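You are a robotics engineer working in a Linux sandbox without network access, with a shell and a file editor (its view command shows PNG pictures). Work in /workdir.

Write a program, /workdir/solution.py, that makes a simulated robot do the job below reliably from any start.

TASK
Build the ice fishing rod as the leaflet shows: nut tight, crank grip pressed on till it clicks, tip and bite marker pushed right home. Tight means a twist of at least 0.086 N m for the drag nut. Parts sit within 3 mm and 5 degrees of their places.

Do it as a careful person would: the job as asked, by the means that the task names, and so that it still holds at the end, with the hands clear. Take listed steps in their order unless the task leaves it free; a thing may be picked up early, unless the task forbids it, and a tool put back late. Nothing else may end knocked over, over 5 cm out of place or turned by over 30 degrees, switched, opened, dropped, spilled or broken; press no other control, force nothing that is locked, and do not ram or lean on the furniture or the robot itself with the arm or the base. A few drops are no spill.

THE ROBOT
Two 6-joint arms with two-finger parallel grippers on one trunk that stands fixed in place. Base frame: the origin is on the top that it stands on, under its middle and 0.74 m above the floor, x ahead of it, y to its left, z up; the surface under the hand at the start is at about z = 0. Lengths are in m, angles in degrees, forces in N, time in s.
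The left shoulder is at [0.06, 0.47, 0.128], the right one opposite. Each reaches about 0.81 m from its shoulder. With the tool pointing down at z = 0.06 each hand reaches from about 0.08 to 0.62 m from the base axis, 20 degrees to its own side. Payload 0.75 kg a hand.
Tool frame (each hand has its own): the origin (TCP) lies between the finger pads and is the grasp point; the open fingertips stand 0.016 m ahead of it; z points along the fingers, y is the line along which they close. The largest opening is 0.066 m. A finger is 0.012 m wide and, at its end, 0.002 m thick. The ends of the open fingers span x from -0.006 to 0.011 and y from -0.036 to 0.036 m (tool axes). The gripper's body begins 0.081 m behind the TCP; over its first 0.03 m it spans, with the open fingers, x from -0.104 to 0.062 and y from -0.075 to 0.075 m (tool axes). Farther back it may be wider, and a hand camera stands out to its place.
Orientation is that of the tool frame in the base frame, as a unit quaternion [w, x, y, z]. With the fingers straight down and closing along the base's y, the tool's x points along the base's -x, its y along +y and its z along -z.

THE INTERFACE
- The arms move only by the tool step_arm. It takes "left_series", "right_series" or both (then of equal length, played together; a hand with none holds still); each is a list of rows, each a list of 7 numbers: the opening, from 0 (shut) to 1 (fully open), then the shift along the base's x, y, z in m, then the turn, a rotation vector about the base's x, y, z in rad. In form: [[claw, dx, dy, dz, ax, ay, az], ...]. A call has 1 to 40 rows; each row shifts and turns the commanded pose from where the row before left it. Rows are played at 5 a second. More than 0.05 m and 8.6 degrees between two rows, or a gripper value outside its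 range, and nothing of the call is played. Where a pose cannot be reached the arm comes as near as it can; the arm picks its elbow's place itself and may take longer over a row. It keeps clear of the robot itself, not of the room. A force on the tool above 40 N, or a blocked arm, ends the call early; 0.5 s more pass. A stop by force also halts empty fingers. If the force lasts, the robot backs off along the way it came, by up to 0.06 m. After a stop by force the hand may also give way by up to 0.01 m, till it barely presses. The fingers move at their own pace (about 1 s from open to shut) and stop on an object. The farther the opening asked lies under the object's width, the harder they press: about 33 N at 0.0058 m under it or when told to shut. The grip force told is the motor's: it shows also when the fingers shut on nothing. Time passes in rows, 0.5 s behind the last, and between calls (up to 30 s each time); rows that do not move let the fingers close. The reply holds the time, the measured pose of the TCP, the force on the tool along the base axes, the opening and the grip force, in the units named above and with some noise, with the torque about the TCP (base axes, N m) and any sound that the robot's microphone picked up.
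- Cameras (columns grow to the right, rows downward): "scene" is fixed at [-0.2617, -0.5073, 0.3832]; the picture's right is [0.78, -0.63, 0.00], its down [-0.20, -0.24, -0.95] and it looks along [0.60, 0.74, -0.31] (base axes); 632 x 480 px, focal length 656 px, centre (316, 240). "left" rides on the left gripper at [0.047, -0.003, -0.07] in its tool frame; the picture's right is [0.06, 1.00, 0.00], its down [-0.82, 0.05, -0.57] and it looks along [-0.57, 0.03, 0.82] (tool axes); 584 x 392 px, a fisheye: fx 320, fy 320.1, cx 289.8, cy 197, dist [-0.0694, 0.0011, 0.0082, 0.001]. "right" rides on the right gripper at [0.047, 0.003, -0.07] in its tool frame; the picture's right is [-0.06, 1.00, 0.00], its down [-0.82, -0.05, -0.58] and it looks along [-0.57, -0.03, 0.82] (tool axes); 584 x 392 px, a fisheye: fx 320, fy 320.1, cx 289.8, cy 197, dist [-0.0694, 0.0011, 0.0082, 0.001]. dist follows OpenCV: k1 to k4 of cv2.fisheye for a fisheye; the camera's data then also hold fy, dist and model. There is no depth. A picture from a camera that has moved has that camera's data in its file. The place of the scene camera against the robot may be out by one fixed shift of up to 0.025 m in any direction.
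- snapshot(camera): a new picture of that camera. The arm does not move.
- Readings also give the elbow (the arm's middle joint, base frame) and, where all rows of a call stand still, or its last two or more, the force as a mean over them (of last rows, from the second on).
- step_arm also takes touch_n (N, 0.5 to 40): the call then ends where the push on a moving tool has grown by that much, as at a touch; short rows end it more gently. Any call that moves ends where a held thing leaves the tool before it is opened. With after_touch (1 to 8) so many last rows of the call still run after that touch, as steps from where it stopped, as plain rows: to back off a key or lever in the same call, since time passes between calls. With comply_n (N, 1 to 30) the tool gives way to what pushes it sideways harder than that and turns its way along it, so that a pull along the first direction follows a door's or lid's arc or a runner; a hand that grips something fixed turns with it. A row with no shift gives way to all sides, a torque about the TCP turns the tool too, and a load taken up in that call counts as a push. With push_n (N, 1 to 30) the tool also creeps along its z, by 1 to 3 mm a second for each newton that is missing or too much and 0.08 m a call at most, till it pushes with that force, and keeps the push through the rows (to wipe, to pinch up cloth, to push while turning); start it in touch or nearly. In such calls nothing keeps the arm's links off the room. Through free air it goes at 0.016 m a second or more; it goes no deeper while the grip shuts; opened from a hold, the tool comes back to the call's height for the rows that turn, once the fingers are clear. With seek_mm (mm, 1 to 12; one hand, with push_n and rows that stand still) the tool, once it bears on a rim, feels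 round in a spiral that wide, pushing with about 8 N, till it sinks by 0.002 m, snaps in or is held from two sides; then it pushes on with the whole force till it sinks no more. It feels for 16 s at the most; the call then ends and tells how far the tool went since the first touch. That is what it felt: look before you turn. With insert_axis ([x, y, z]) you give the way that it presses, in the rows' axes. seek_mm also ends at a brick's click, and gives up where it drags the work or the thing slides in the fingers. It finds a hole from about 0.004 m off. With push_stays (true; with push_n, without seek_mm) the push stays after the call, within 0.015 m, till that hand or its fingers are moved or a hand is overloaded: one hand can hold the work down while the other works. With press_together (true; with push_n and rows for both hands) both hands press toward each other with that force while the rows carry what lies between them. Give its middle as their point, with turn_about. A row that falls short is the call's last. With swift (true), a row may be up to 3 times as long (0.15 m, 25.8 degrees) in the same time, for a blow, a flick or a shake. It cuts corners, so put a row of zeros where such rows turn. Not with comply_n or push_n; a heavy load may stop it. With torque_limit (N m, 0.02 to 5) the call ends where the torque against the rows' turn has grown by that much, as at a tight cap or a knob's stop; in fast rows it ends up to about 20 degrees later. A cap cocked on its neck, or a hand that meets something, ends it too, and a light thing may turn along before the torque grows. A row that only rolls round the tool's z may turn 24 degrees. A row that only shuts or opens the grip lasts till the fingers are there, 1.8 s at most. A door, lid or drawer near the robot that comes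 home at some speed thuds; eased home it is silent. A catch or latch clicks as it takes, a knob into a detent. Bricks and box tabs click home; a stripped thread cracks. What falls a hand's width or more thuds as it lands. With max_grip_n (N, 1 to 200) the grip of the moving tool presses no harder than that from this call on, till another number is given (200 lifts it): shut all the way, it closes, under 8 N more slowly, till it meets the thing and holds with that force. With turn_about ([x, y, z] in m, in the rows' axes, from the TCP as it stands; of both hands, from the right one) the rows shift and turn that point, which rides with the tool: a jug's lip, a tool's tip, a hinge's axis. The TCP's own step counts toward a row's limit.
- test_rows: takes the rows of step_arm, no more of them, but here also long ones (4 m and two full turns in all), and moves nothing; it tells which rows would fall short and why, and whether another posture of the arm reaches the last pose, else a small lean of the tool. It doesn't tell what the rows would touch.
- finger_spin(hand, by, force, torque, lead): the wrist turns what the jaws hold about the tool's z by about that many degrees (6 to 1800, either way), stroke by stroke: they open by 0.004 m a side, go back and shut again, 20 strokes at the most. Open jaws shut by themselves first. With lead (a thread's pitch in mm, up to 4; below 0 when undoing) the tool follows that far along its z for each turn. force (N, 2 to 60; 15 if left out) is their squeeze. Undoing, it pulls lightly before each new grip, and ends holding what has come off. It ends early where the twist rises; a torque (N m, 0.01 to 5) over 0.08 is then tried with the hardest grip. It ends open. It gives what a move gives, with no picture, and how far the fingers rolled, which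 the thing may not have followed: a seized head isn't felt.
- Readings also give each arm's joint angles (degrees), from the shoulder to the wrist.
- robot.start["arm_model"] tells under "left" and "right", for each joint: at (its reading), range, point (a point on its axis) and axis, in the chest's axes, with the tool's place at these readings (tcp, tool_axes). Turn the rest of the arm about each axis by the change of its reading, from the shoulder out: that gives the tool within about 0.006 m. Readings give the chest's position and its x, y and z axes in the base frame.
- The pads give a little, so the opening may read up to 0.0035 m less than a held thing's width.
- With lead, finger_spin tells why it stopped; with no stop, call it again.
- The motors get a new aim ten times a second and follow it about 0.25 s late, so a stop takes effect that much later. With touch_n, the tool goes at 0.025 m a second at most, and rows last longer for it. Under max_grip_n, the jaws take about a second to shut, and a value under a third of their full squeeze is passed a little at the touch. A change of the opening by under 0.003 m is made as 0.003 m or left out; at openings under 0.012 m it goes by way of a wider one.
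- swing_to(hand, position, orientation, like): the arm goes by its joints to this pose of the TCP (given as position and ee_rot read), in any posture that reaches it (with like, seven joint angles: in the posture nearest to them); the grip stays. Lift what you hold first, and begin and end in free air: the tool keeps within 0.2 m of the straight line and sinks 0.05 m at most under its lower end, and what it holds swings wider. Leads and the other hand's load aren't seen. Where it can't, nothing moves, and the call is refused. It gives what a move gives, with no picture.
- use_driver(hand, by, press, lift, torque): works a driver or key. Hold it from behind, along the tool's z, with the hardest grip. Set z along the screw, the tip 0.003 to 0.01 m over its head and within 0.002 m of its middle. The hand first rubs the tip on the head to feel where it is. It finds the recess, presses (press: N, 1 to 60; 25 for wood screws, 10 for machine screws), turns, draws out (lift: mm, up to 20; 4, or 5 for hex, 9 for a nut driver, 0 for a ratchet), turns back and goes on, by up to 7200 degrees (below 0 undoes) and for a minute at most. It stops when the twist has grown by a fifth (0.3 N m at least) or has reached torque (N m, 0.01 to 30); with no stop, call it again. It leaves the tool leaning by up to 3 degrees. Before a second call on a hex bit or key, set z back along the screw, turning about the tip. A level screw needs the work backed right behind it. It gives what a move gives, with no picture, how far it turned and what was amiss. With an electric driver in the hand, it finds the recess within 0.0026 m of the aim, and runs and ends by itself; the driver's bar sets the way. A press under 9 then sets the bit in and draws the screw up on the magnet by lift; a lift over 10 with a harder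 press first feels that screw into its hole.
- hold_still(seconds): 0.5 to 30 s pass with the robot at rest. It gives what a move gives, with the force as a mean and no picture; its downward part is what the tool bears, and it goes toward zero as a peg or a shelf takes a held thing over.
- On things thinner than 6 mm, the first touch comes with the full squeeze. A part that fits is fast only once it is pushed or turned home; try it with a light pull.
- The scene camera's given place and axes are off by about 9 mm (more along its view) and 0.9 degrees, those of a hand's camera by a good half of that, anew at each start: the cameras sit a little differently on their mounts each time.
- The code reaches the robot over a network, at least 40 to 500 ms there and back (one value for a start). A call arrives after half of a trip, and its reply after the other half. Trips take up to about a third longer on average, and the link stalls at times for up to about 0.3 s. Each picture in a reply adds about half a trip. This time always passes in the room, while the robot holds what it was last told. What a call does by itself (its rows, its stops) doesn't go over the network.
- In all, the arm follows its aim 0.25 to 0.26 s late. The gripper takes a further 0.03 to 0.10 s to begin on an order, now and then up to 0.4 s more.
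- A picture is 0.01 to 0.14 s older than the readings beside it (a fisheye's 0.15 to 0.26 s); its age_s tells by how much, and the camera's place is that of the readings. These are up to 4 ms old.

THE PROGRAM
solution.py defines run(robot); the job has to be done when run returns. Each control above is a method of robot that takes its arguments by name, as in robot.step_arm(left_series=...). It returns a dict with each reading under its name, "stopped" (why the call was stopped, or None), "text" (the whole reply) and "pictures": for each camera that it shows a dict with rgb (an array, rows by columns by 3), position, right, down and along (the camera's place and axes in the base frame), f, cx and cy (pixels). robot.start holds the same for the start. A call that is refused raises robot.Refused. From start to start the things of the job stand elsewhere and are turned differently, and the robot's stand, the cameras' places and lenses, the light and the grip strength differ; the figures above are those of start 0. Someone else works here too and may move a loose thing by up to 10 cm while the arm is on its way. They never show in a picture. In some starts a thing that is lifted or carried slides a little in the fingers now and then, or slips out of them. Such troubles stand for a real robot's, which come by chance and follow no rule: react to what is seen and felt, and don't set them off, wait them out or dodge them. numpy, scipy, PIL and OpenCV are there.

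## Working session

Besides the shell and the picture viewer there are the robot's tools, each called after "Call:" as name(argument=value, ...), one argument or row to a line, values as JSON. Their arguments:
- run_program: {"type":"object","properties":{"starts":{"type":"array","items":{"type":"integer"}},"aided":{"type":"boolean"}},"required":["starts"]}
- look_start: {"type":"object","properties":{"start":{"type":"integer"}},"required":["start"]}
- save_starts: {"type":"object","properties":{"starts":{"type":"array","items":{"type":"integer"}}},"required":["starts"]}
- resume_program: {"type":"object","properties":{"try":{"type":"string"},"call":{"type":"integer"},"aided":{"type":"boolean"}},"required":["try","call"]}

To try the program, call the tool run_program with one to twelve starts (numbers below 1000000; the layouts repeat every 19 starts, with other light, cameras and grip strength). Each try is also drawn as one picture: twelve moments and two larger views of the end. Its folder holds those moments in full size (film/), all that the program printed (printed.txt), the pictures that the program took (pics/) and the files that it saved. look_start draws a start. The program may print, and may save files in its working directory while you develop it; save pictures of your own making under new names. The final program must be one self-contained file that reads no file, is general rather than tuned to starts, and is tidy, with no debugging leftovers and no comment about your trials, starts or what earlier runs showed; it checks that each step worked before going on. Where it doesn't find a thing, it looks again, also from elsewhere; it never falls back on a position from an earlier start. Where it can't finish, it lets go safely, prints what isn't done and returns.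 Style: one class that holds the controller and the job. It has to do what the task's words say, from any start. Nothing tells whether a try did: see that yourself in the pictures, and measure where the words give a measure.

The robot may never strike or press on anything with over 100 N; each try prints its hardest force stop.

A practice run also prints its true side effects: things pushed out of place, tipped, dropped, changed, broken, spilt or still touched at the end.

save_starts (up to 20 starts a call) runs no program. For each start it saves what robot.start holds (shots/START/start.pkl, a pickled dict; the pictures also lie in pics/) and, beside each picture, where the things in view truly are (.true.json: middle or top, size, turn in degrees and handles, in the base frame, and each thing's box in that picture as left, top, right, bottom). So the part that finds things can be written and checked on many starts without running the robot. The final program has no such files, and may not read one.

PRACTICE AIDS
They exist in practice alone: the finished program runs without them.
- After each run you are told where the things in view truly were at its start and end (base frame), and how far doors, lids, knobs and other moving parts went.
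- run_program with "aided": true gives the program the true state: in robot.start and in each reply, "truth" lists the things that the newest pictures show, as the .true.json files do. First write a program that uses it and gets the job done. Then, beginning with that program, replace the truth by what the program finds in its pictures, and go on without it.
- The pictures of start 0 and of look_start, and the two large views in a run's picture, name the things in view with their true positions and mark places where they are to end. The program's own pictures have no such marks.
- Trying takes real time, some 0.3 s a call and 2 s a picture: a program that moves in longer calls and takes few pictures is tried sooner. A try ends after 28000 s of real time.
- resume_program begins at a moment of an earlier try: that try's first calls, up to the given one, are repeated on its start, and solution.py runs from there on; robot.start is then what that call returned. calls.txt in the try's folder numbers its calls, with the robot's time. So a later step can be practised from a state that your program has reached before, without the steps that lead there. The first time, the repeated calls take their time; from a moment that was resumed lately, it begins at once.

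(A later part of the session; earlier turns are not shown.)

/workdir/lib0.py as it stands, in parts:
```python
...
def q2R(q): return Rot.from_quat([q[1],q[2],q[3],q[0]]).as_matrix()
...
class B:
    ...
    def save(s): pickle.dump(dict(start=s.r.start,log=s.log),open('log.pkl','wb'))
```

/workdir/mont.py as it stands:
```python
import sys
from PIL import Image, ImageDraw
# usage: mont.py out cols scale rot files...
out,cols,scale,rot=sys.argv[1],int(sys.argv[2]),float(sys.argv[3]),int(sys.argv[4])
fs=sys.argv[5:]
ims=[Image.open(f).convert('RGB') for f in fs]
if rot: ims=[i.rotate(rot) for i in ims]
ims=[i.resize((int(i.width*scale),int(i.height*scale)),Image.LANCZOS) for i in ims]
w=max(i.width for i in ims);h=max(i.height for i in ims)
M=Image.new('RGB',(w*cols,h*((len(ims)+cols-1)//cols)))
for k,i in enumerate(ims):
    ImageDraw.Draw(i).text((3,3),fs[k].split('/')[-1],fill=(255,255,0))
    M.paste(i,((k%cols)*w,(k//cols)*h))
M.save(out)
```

```bash
cd /workdir/runs/005_start1; cut -c1-260 printed.txt | head -20; python3 - <<'E'
import pickle,glob,os
from PIL import Image
os.makedirs('s',exist_ok=True)
for f in sorted(glob.glob('snap*.pkl')):
    r=pickle.load(open(f,'rb')); p=list(r['pictures'].values())[0]
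    Image.fromarray(p['rgb']).save('s/'+f[4:-4]+'.png')
E
python3 /workdir/mont.py /tmp/a.png 3 1.1 180 s/00[0-8]*.png; python3 /workdir/mont.py /tmp/b.png 3 1.1 180 s/009*.png s/01[0-7]*.png
```

```text
left t 31.8 cmd [0.2684 0.1465 0.0723] err [-41.8  -3.6   6.4] [-1.1  0.1 48.3] F [-0.9, -2.5, 6.9] w 0.066 None ["left hand out of reach, approached as far as the arm can: row 1 (row 1: the arm can't take that pose from this posture; short by 0.005 m and 6.0 
FAR handle -110 40 [-0.04179306 -0.00361213  0.00644329]
left t 70.0 cmd [0.1708 0.3397 0.045 ] err [7.4 2.4 0.7] [ 1.8 11.1  7.3] F [8.1, -9.0, 1.3] w 0.066 None ["left hand out of reach, approached as far as the arm can: row 2 (row 2: the arm would meet the robot's body; short by 0.002 m and 4.0 degrees)"]
left t 71.9 cmd [0.1538 0.3604 0.0423] err [ 24.  -18.7   4.1] [17.4 27.3 52.4] F [5.9, -11.2, -1.0] w 0.066 None ["left hand out of reach, approached as far as the arm can: row 1 (row 1: the arm would meet the robot's body; short by 0.005 m and 7.0 degrees)"]
FAR crank -60 40 [ 0.02397509 -0.01865582  0.00414329]
left t 73.7 cmd [0.17   0.3628 0.0423] err [  7.8 -21.1   4.1] [28.5 20.7 94.1] F [5.5, -10.5, -0.5] w 0.066 None ["left hand out of reach, approached as far as the arm can: row 1 (row 1: the arm would meet the robot's body; short by 0.002 m and 8.0 degrees)"]
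left t 80.2 cmd [0.1567 0.3267 0.046 ] err [ 12.9 -14.4   3.4] [   9.7  -40.1 -164.7] F [8.5, -11.5, -2.5] w 0.066 None ["left hand out of reach, approached as far as the arm can: row 8 (row 8: the arm would meet the robot's body; short by 0.001 m and 6.0 degr
left t 95.9 cmd [0.343  0.2227 0.0963] err [ 38.  -47.1 -10. ] [  55.5  -62.6 -120.2] F [11.8, -10.6, -3.2] w 0.066 None ['left hand out of reach, approached as far as the arm can: row 3 (row 3: joint 6 at its end (1 is at the shoulder); short by 0.008 m and 5
left t 97.1 cmd [0.343  0.2227 0.0563] err [ 37.9 -47.4  25.9] [  56.5  -63.3 -119. ] F [3.5, -1.3, 6.7] w 0.066 None ['left hand out of reach, approached as far as the arm can: row 1 (row 1: joint 6 at its end (1 is at the shoulder); short by 0.021 m and 1.0 
FAR board -45 45 [ 0.0379441  -0.04738254  0.02588629]
right t 154.6 cmd [ 0.32   -0.1061  0.066 ] err [-2.3 -9.7  6.2] [4.7 1.9 0. ] F [-7.8, -11.1, -0.8] w 0.066 None ['right hand out of reach, approached as far as the arm can: row 5 (row 5: joint 4 at its end (1 is at the shoulder); short by 0.005 m and 4.0 deg
right t 158.5 cmd [ 0.3837 -0.063   0.1058] err [-51.3 -42.2  -4.4] [-0.2  5.5 68.3] F [-3.7, -4.1, -3.7] w 0.066 None ['right hand out of reach, approached as far as the arm can: row 4 (row 4: joint 4 at its end (1 is at the shoulder); short by 0.006 m and 8.
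FAR tip 0 10 [-0.04866686 -0.0409      0.01094308]
right t 162.5 cmd [ 0.3529 -0.0694  0.0623] err [-10.7 -28.2  -9.2] [-16.5  19.5  28. ] F [10.2, 12.6, -2.6] w 0.066 None ['right hand out of reach, approached as far as the arm can: row 3 (row 3: joint 4 at its end (1 is at the shoulder); short by 0.007 m and
FAR tip 30 40 [-0.01072739 -0.02820722 -0.00915671]
right t 170.0 cmd [ 0.3837 -0.203   0.1058] err [-11.2  79.8  -0.3] [ 5.4 -4.1 49. ] F [10.7, 12.4, -0.5] w 0.066 None ['right hand out of reach, approached as far as the arm can: row 6 (row 6: joint 4, 6 at its end (1 is at the shoulder); short by 0.005 m and
FAR tip 0 10 [-0.01026686  0.0786      0.01734308]
```

View /tmp/a.png

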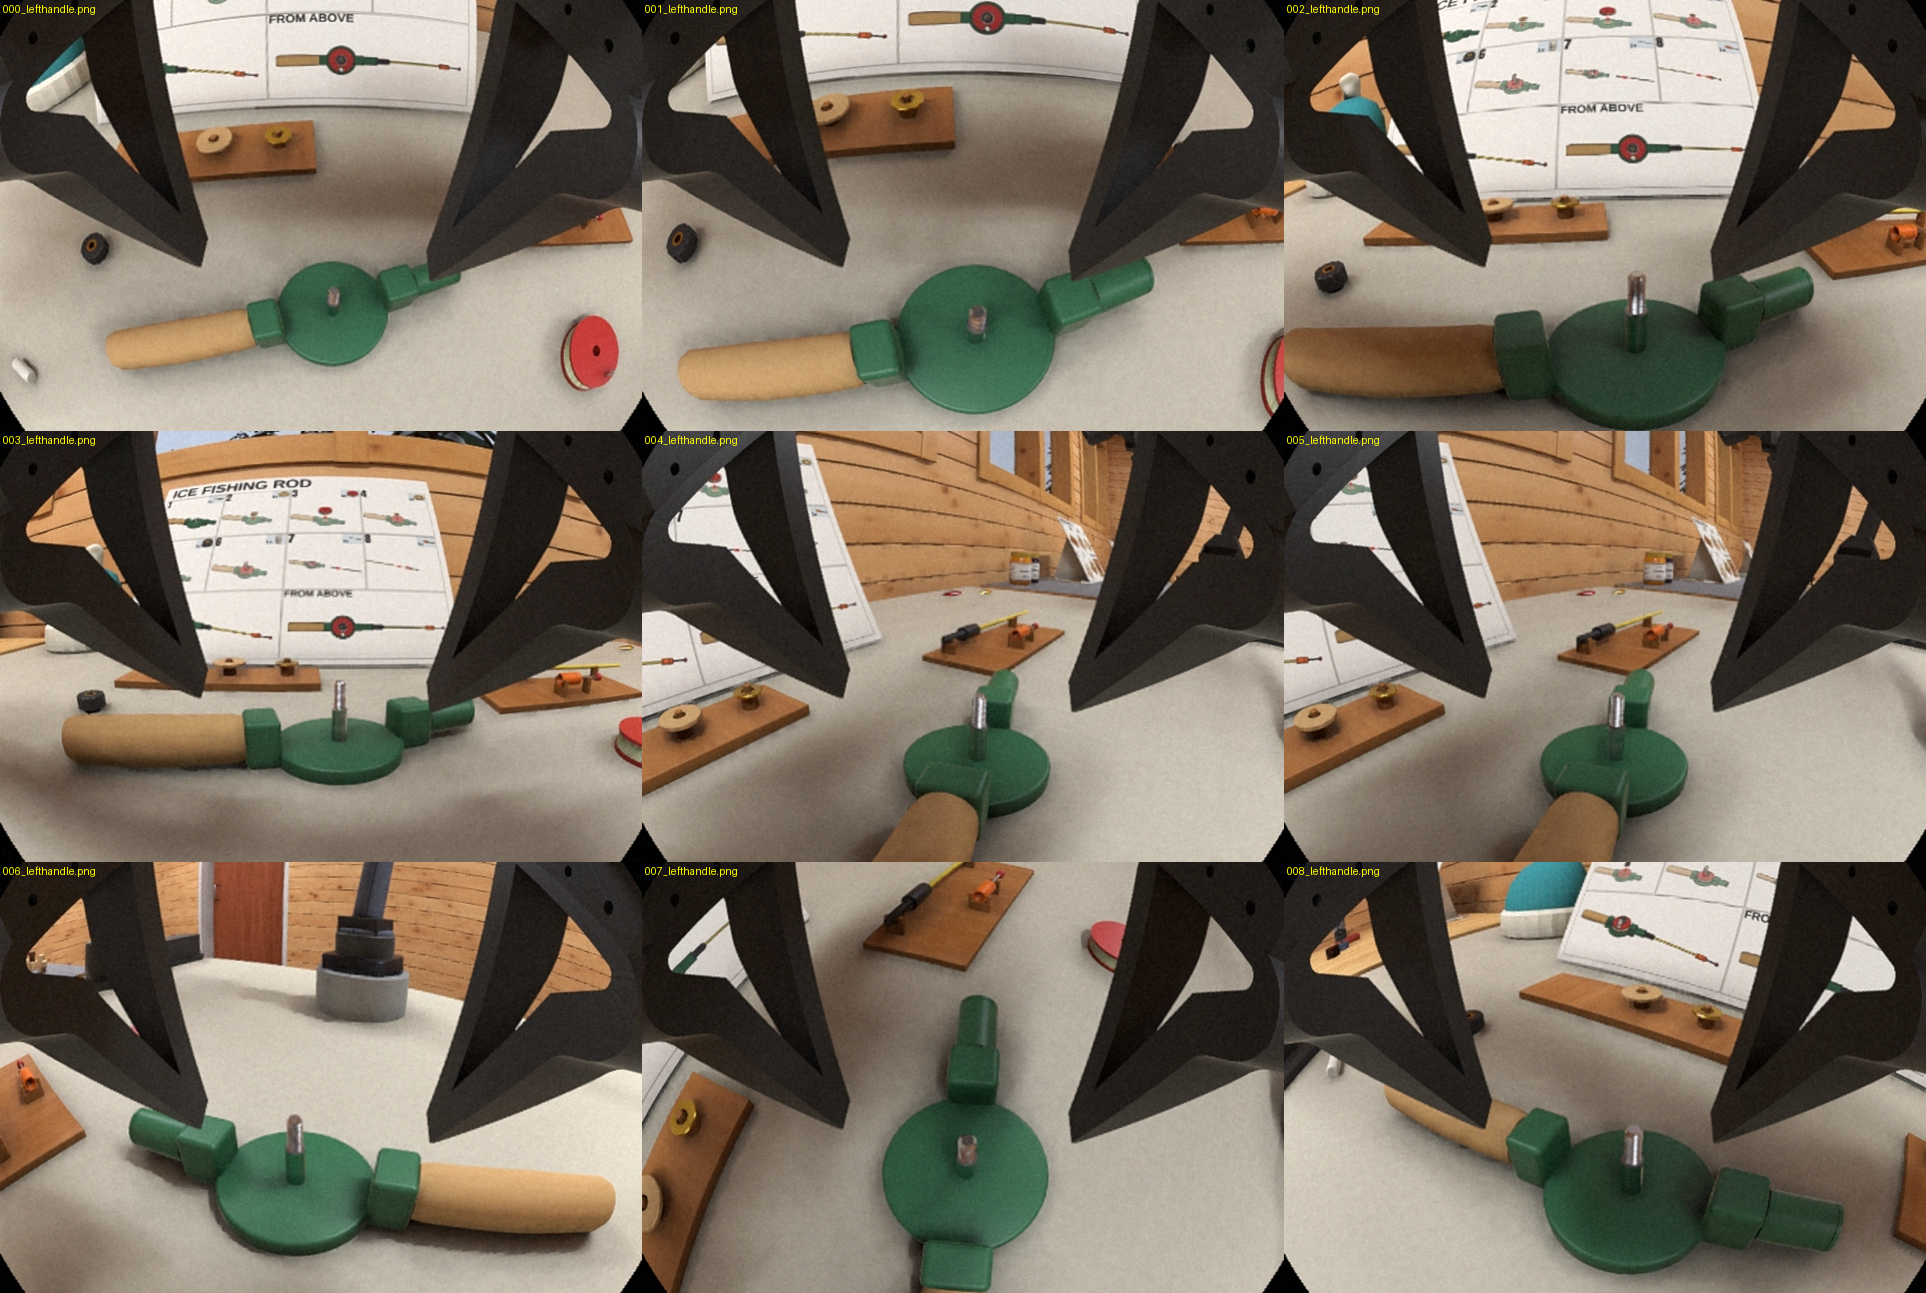

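View /tmp/b.png

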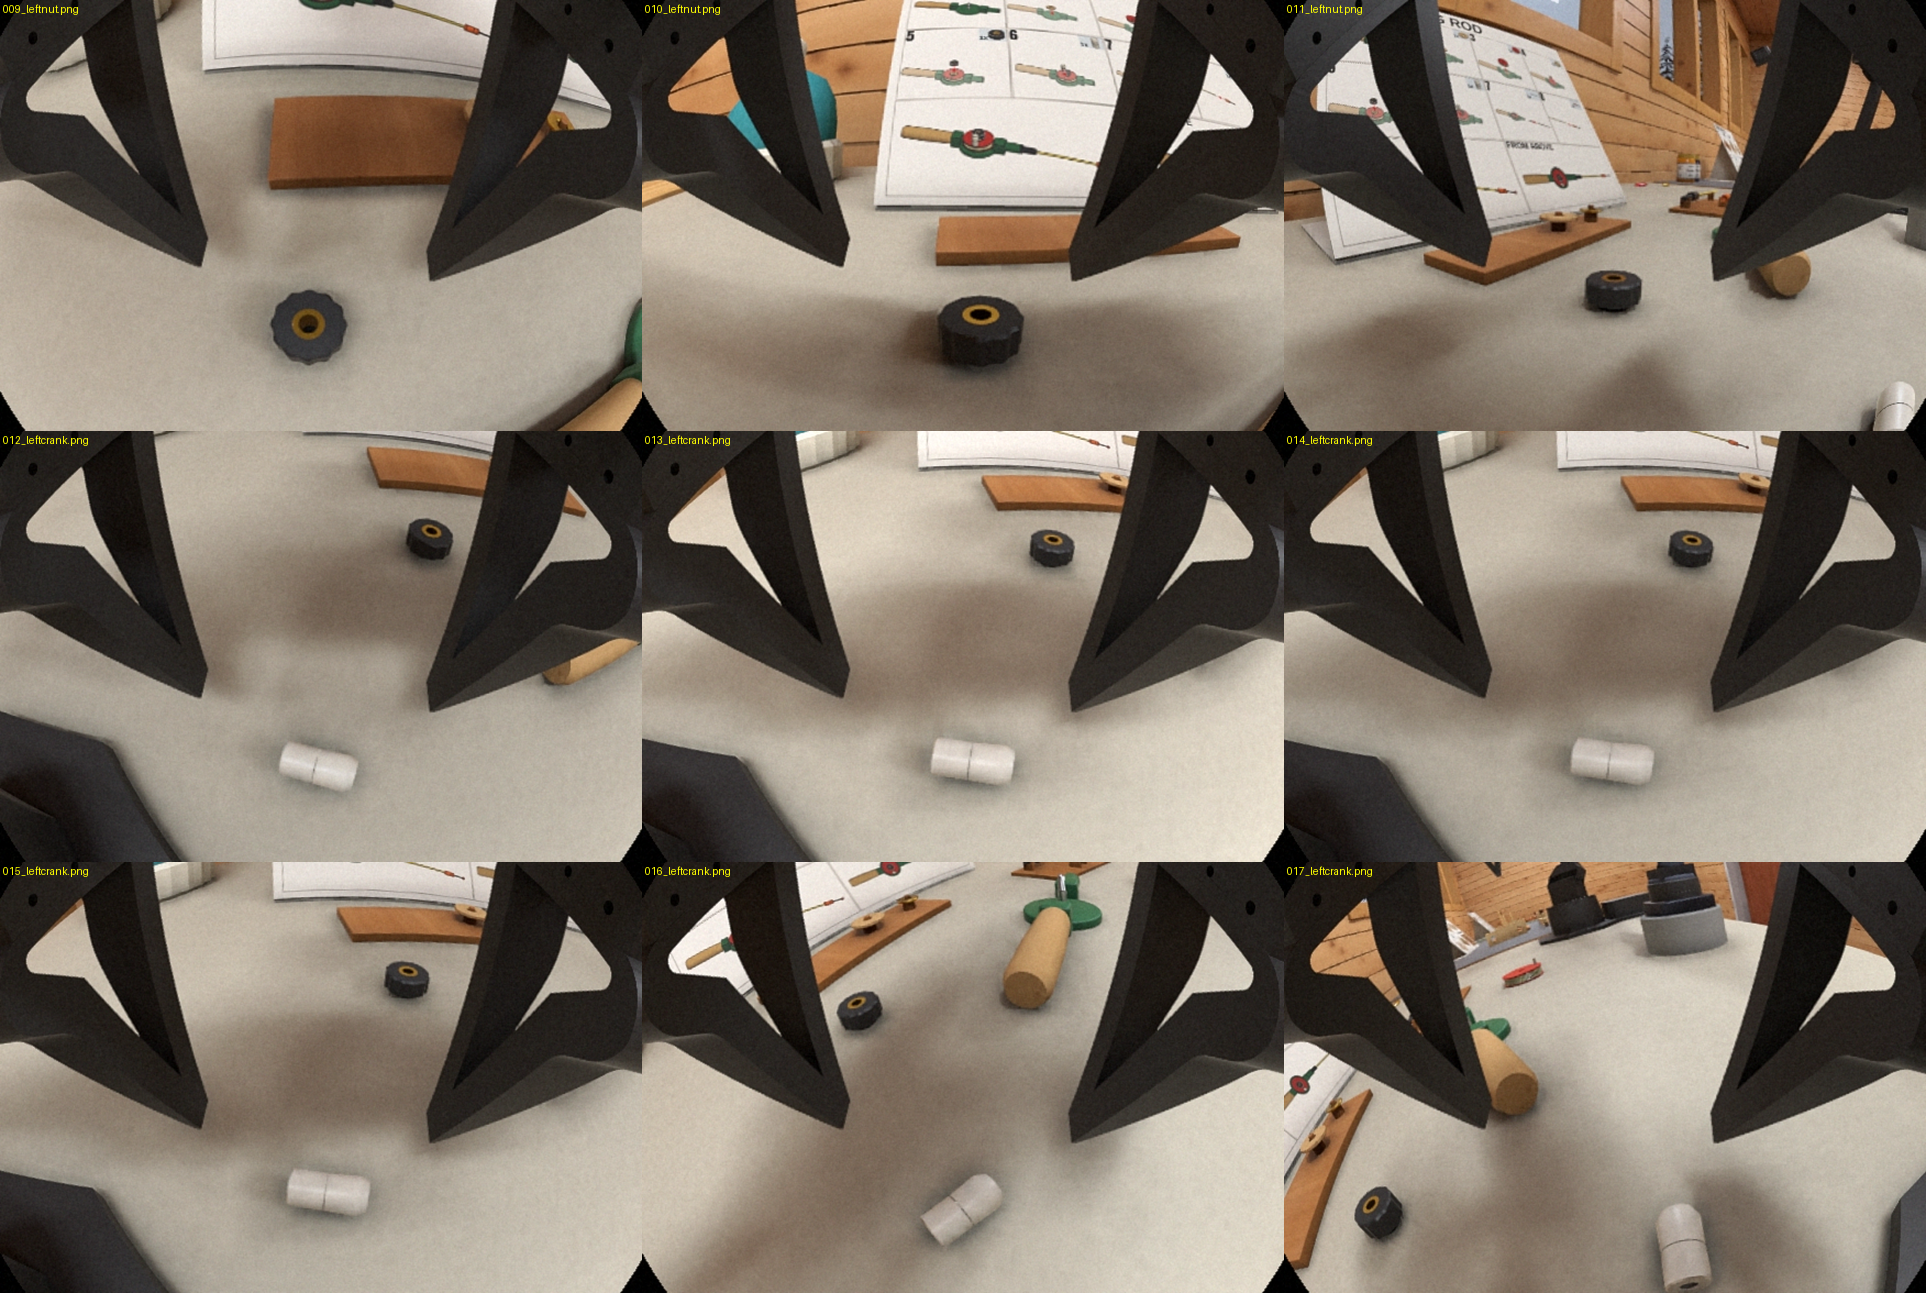

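```bash
cd /workdir/runs/005_start1; python3 /workdir/mont.py /tmp/a.png 3 1.1 180 s/018*.png s/019*.png s/020*.png s/021*.png s/022*.png s/02[3-6]*.png; python3 /workdir/mont.py /tmp/b.png 3 1.1 180 s/02[7-9]*.png s/03[0-2]*.png s/03[457-9]*.png s/033*.png
```

```text
(no output)
```

View /tmp/a.png

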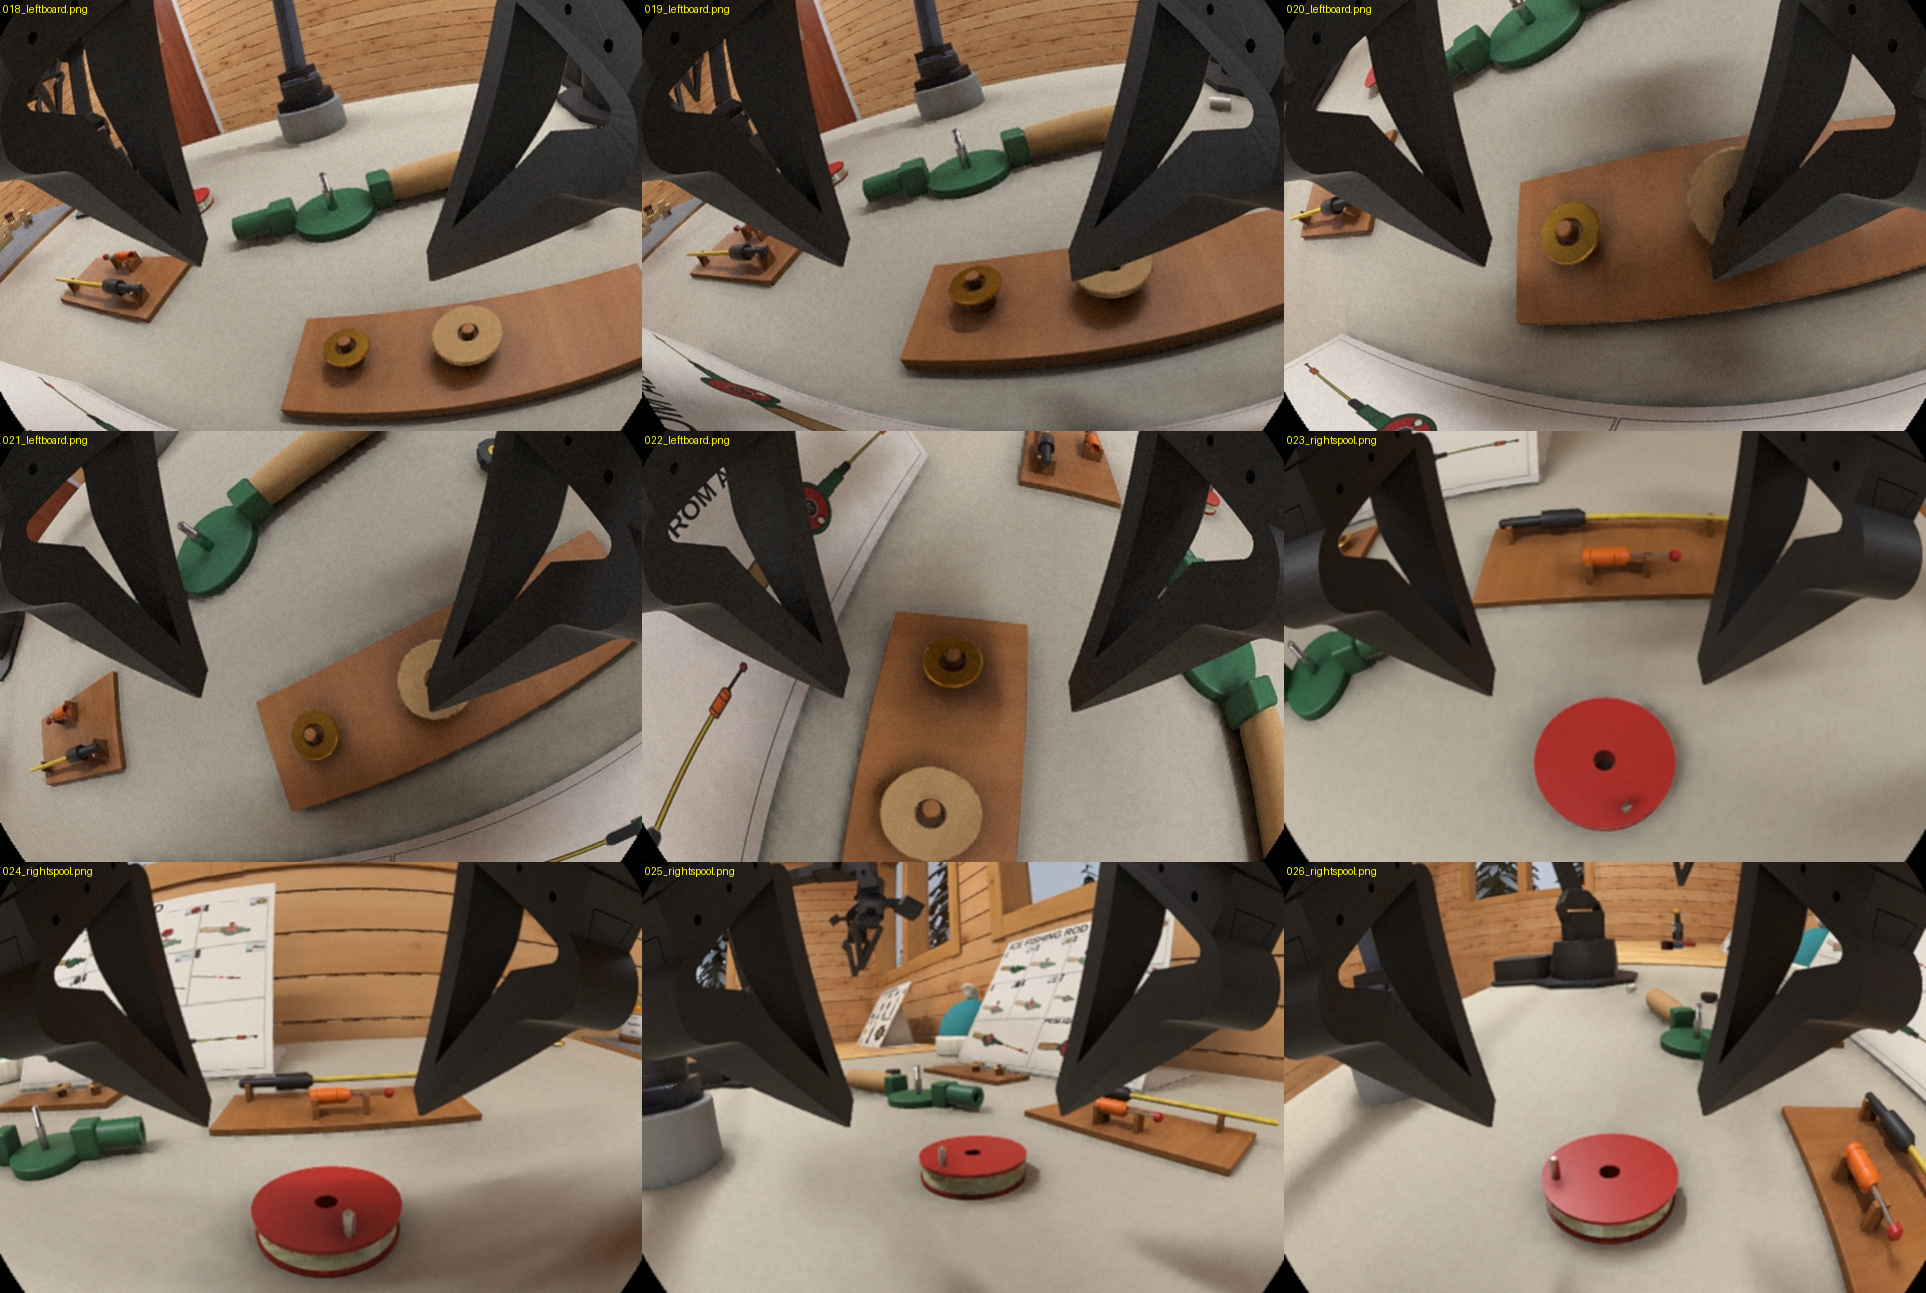

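View /tmp/b.png

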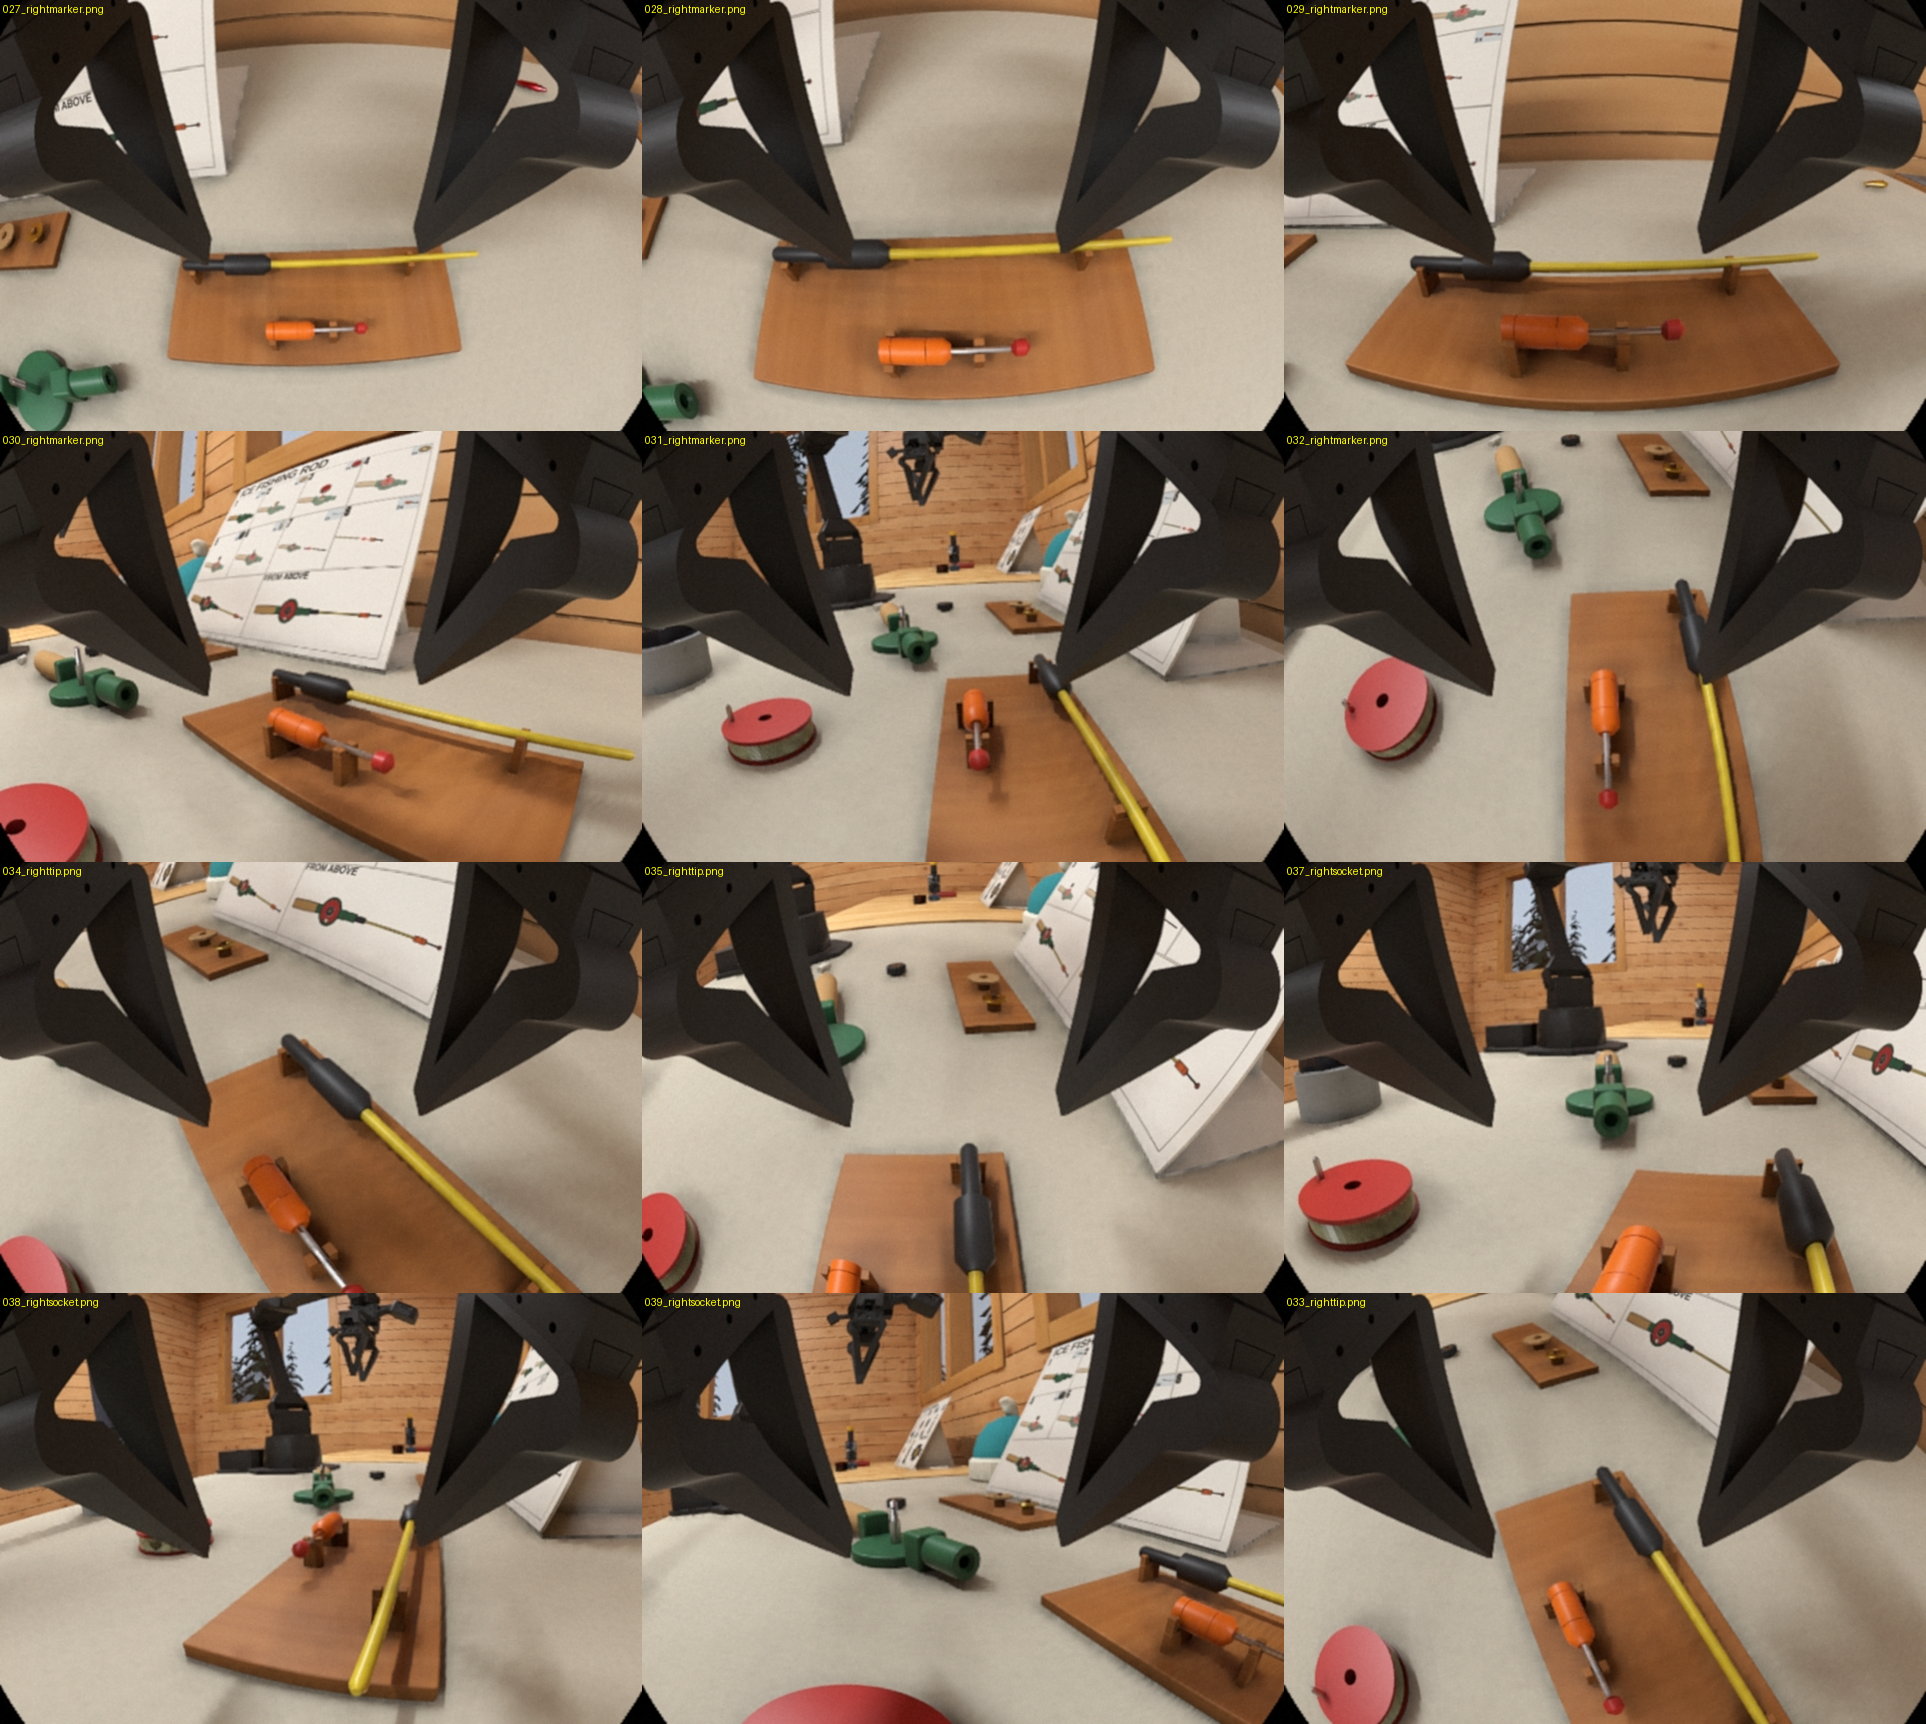

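```bash
mkdir -p /workdir/src; cd /workdir; python3 - <<'E'
import pickle, numpy as np
from lib0 import *
for s in range(19):
    st=pickle.load(open(f'shots/{s}/start.pkl','rb'))
    out=[]
    for h in('left','right'):
        p=st['pictures'][h]; R=q2R(st[h+'_ee_rot']); t=np.array(st[h+'_position'])
        C=R.T@np.c_[p['right'],p['down'],p['along']]
        out.append((R.T@(p['position']-t)*1000).round(1)); out.append(Rot.from_matrix(C).as_euler('ZYX',degrees=True).round(1))
    p=st['pictures']['left']
    m=st['arm_model']['left']; pt=np.array(m['point'])
    print(s,*out,p['f'],p['fy'],p['cx'],p['cy'],p['dist'],p['rgb'].shape, st['left_position'],st['right_position'],st['left_ee_rot'],np.linalg.norm(pt[3]-pt[1]).round(4),np.linalg.norm(pt[5]-pt[3]).round(4),np.linalg.norm(pt[5]-m['tcp']).round(4),pt[1])
E
```

```text
0 [ 47.6  -3.3 -69.6] [ 86.5  -0.  -35.1] [ 48.    2.7 -69.8] [ 93.3  -0.  -35.1] 320.0 320.1 289.8 197.0 [-0.0694  0.0011  0.0082  0.001 ] (392, 584, 3) [0.3026, 0.1853, 0.2764] [0.3417, -0.0926, 0.2165] [-0.004, 0.0, 1.0, 0.005] 0.3059 0.2999 0.1997 [0.06 0.47 0.  ]
1 [ 47.3  -3.1 -69.9] [ 86.6   0.  -35. ] [ 44.    2.7 -64.8] [ 93.5   0.1 -35. ] 320.0 320.1 289.8 197.0 [-0.0694  0.0011  0.0082  0.001 ] (392, 584, 3) [0.4495, 0.3692, 0.2156] [0.3458, -0.0757, 0.215] [-0.006, 0.001, 1.0, 0.002] 0.3059 0.3 0.1998 [0.06 0.47 0.  ]
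2 [ 47.8  -2.9 -69.5] [ 86.5   0.  -35. ] [ 48.2   2.9 -70. ] [ 93.5   0.1 -35.1] 320.0 320.1 289.8 197.0 [-0.0694  0.0011  0.0082  0.001 ] (392, 584, 3) [0.35, 0.4303, 0.2889] [0.3957, -0.4705, 0.2044] [-0.004, 0.0, 1.0, 0.002] 0.3059 0.3 0.1997 [0.06 0.47 0.  ]
3 [ 47.6  -2.9 -69.6] [ 86.6  -0.  -35.1] [ 48.4   2.9 -70. ] [ 93.5  -0.1 -35.2] 320.0 320.1 289.8 197.0 [-0.0694  0.0011  0.0082  0.001 ] (392, 584, 3) [0.3229, 0.1448, 0.2168] [0.3068, -0.179, 0.2378] [-0.004, 0.001, 1.0, 0.005] 0.3059 0.3 0.1997 [0.06 0.47 0.  ]
4 [ 47.7  -2.9 -69.5] [ 86.6  -0.  -35.1] [ 47.9   2.8 -70.1] [ 93.4  -0.  -35.1] 320.0 320.1 289.8 197.0 [-0.0694  0.0011  0.0082  0.001 ] (392, 584, 3) [0.316, 0.2746, 0.2993] [0.2899, 0.0018, 0.2146] [-0.004, 0.0, 1.0, 0.004] 0.3059 0.3 0.1998 [0.06 0.47 0.  ]
5 [ 47.4  -3.2 -69.5] [ 86.6  -0.  -35.1] [ 47.9   2.8 -69.8] [ 93.5   0.  -35.1] 320.0 320.1 289.8 197.0 [-0.0694  0.0011  0.0082  0.001 ] (392, 584, 3) [0.3898, 0.448, 0.2383] [0.3952, -0.4694, 0.2039] [-0.005, 0.0, 1.0, 0.001] 0.3059 0.3 0.1998 [0.06 0.47 0.  ]
6 [ 47.4  -3.1 -69.7] [ 86.5  -0.  -35. ] [ 48.1   3.  -70.2] [ 93.4  -0.  -35. ] 320.0 320.1 289.8 197.0 [-0.0694  0.0011  0.0082  0.001 ] (392, 584, 3) [0.3486, 0.4811, 0.2617] [0.3951, -0.47, 0.2033] [-0.004, 0.003, 1.0, 0.0] 0.3059 0.3 0.1997 [0.06 0.47 0.  ]
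7 [ 47.8  -3.2 -69.7] [ 86.6   0.  -35.1] [ 48.6   2.8 -69.8] [ 93.5  -0.  -35.2] 320.0 320.1 289.8 197.0 [-0.0694  0.0011  0.0082  0.001 ] (392, 584, 3) [0.3369, 0.1115, 0.2466] [0.3867, -0.3065, 0.2543] [-0.005, 0.001, 1.0, 0.006] 0.3059 0.3 0.1997 [0.06 0.47 0.  ]
8 [ 47.5  -3.4 -69.7] [ 86.6   0.  -35. ] [ 48.    2.6 -69.8] [ 93.5   0.  -35.1] 320.0 320.1 289.8 197.0 [-0.0694  0.0011  0.0082  0.001 ] (392, 584, 3) [0.3774, 0.4279, 0.2879] [0.2904, 0.0048, 0.2154] [-0.004, 0.0, 1.0, 0.001] 0.3059 0.3 0.1998 [0.06 0.47 0.  ]
9 [ 47.8  -3.  -69.8] [ 86.5  -0.  -35.1] [ 48.3   2.8 -69.9] [ 93.5   0.  -35.2] 320.0 320.1 289.8 197.0 [-0.0694  0.0011  0.0082  0.001 ] (392, 584, 3) [0.3418, 0.242, 0.2644] [0.2869, -0.0433, 0.2441] [-0.005, 0.001, 1.0, 0.004] 0.3059 0.3 0.1997 [0.06 0.47 0.  ]
10 [ 47.8  -3.2 -69.7] [ 86.7  -0.  -35.1] [ 48.    2.7 -70. ] [ 93.5  -0.  -35. ] 320.0 320.1 289.8 197.0 [-0.0694  0.0011  0.0082  0.001 ] (392, 584, 3) [0.3512, 0.0505, 0.2159] [0.3968, -0.2992, 0.2389] [-0.004, 0.0, 1.0, 0.005] 0.3059 0.3 0.1998 [0.06 0.47 0.  ]
11 [ 47.9  -3.4 -69.3] [ 86.5   0.  -35.3] [ 48.1   2.8 -70. ] [ 93.3  -0.1 -35.2] 320.0 320.1 289.8 197.0 [-0.0694  0.0011  0.0082  0.001 ] (392, 584, 3) [0.2942, 0.1988, 0.2669] [0.3357, -0.1122, 0.217] [-0.004, 0.0, 1.0, 0.004] 0.3059 0.3 0.1997 [0.06 0.47 0.  ]
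12 [ 47.5  -2.7 -69.8] [ 86.6  -0.  -35.1] [ 48.    2.9 -70. ] [ 93.4   0.  -35.1] 320.0 320.1 289.8 197.0 [-0.0694  0.0011  0.0082  0.001 ] (392, 584, 3) [0.4308, 0.387, 0.2507] [0.2893, -0.0211, 0.2155] [-0.007, 0.001, 1.0, 0.003] 0.3059 0.3001 0.1997 [0.06 0.47 0.  ]
13 [ 47.5  -3.  -69.7] [ 86.5   0.1 -35.1] [ 48.    2.6 -70.1] [ 93.4   0.1 -35.1] 320.0 320.1 289.8 197.0 [-0.0694  0.0011  0.0082  0.001 ] (392, 584, 3) [0.3533, 0.0327, 0.2155] [0.3458, -0.349, 0.24] [-0.004, 0.0, 1.0, 0.007] 0.3058 0.3 0.1997 [0.06 0.47 0.  ]
14 [ 47.7  -3.  -69.6] [ 86.5   0.  -34.9] [ 48.1   2.9 -69.9] [ 93.5   0.1 -35. ] 320.0 320.1 289.8 197.0 [-0.0694  0.0011  0.0082  0.001 ] (392, 584, 3) [0.282, 0.2143, 0.3029] [0.3521, -0.0437, 0.2183] [-0.004, 0.001, 1.0, 0.004] 0.3059 0.3001 0.1997 [0.06 0.47 0.  ]
15 [ 47.5  -2.6 -69.7] [ 86.6  -0.1 -35.1] [ 48.1   2.9 -70. ] [ 93.4  -0.1 -35.1] 320.0 320.1 289.8 197.0 [-0.0694  0.0011  0.0082  0.001 ] (392, 584, 3) [0.385, 0.3028, 0.267] [0.3518, -0.0417, 0.215] [-0.005, 0.0, 1.0, 0.004] 0.3059 0.3001 0.1997 [0.06 0.47 0.  ]
16 [ 47.5  -3.  -69.5] [ 86.5   0.  -35.1] [ 48.2   2.8 -70. ] [ 93.3   0.  -35.1] 320.0 320.1 289.8 197.0 [-0.0694  0.0011  0.0082  0.001 ] (392, 584, 3) [0.3225, 0.1467, 0.2403] [0.3285, -0.1332, 0.2166] [-0.004, 0.001, 1.0, 0.005] 0.3059 0.2999 0.1997 [0.06 0.47 0.  ]
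17 [ 47.8  -3.2 -69.4] [ 86.5  -0.1 -35.2] [ 47.8   2.7 -69.9] [ 93.3  -0.1 -35.1] 320.0 320.1 289.8 197.0 [-0.0694  0.0011  0.0082  0.001 ] (392, 584, 3) [0.3514, 0.0472, 0.2156] [0.3065, -0.2855, 0.3252] [-0.004, 0.001, 1.0, 0.007] 0.3058 0.3 0.1997 [0.06 0.47 0.  ]
18 [ 47.5  -3.  -69.7] [ 86.5  -0.  -35. ] [ 46.4   2.7 -67.8] [ 93.3  -0.  -35. ] 320.0 320.1 289.8 197.0 [-0.0694  0.0011  0.0082  0.001 ] (392, 584, 3) [0.4413, 0.3664, 0.2166] [0.352, -0.0408, 0.2145] [-0.006, 0.001, 1.0, 0.003] 0.3059 0.3 0.1998 [0.06 0.47 0.  ]
```

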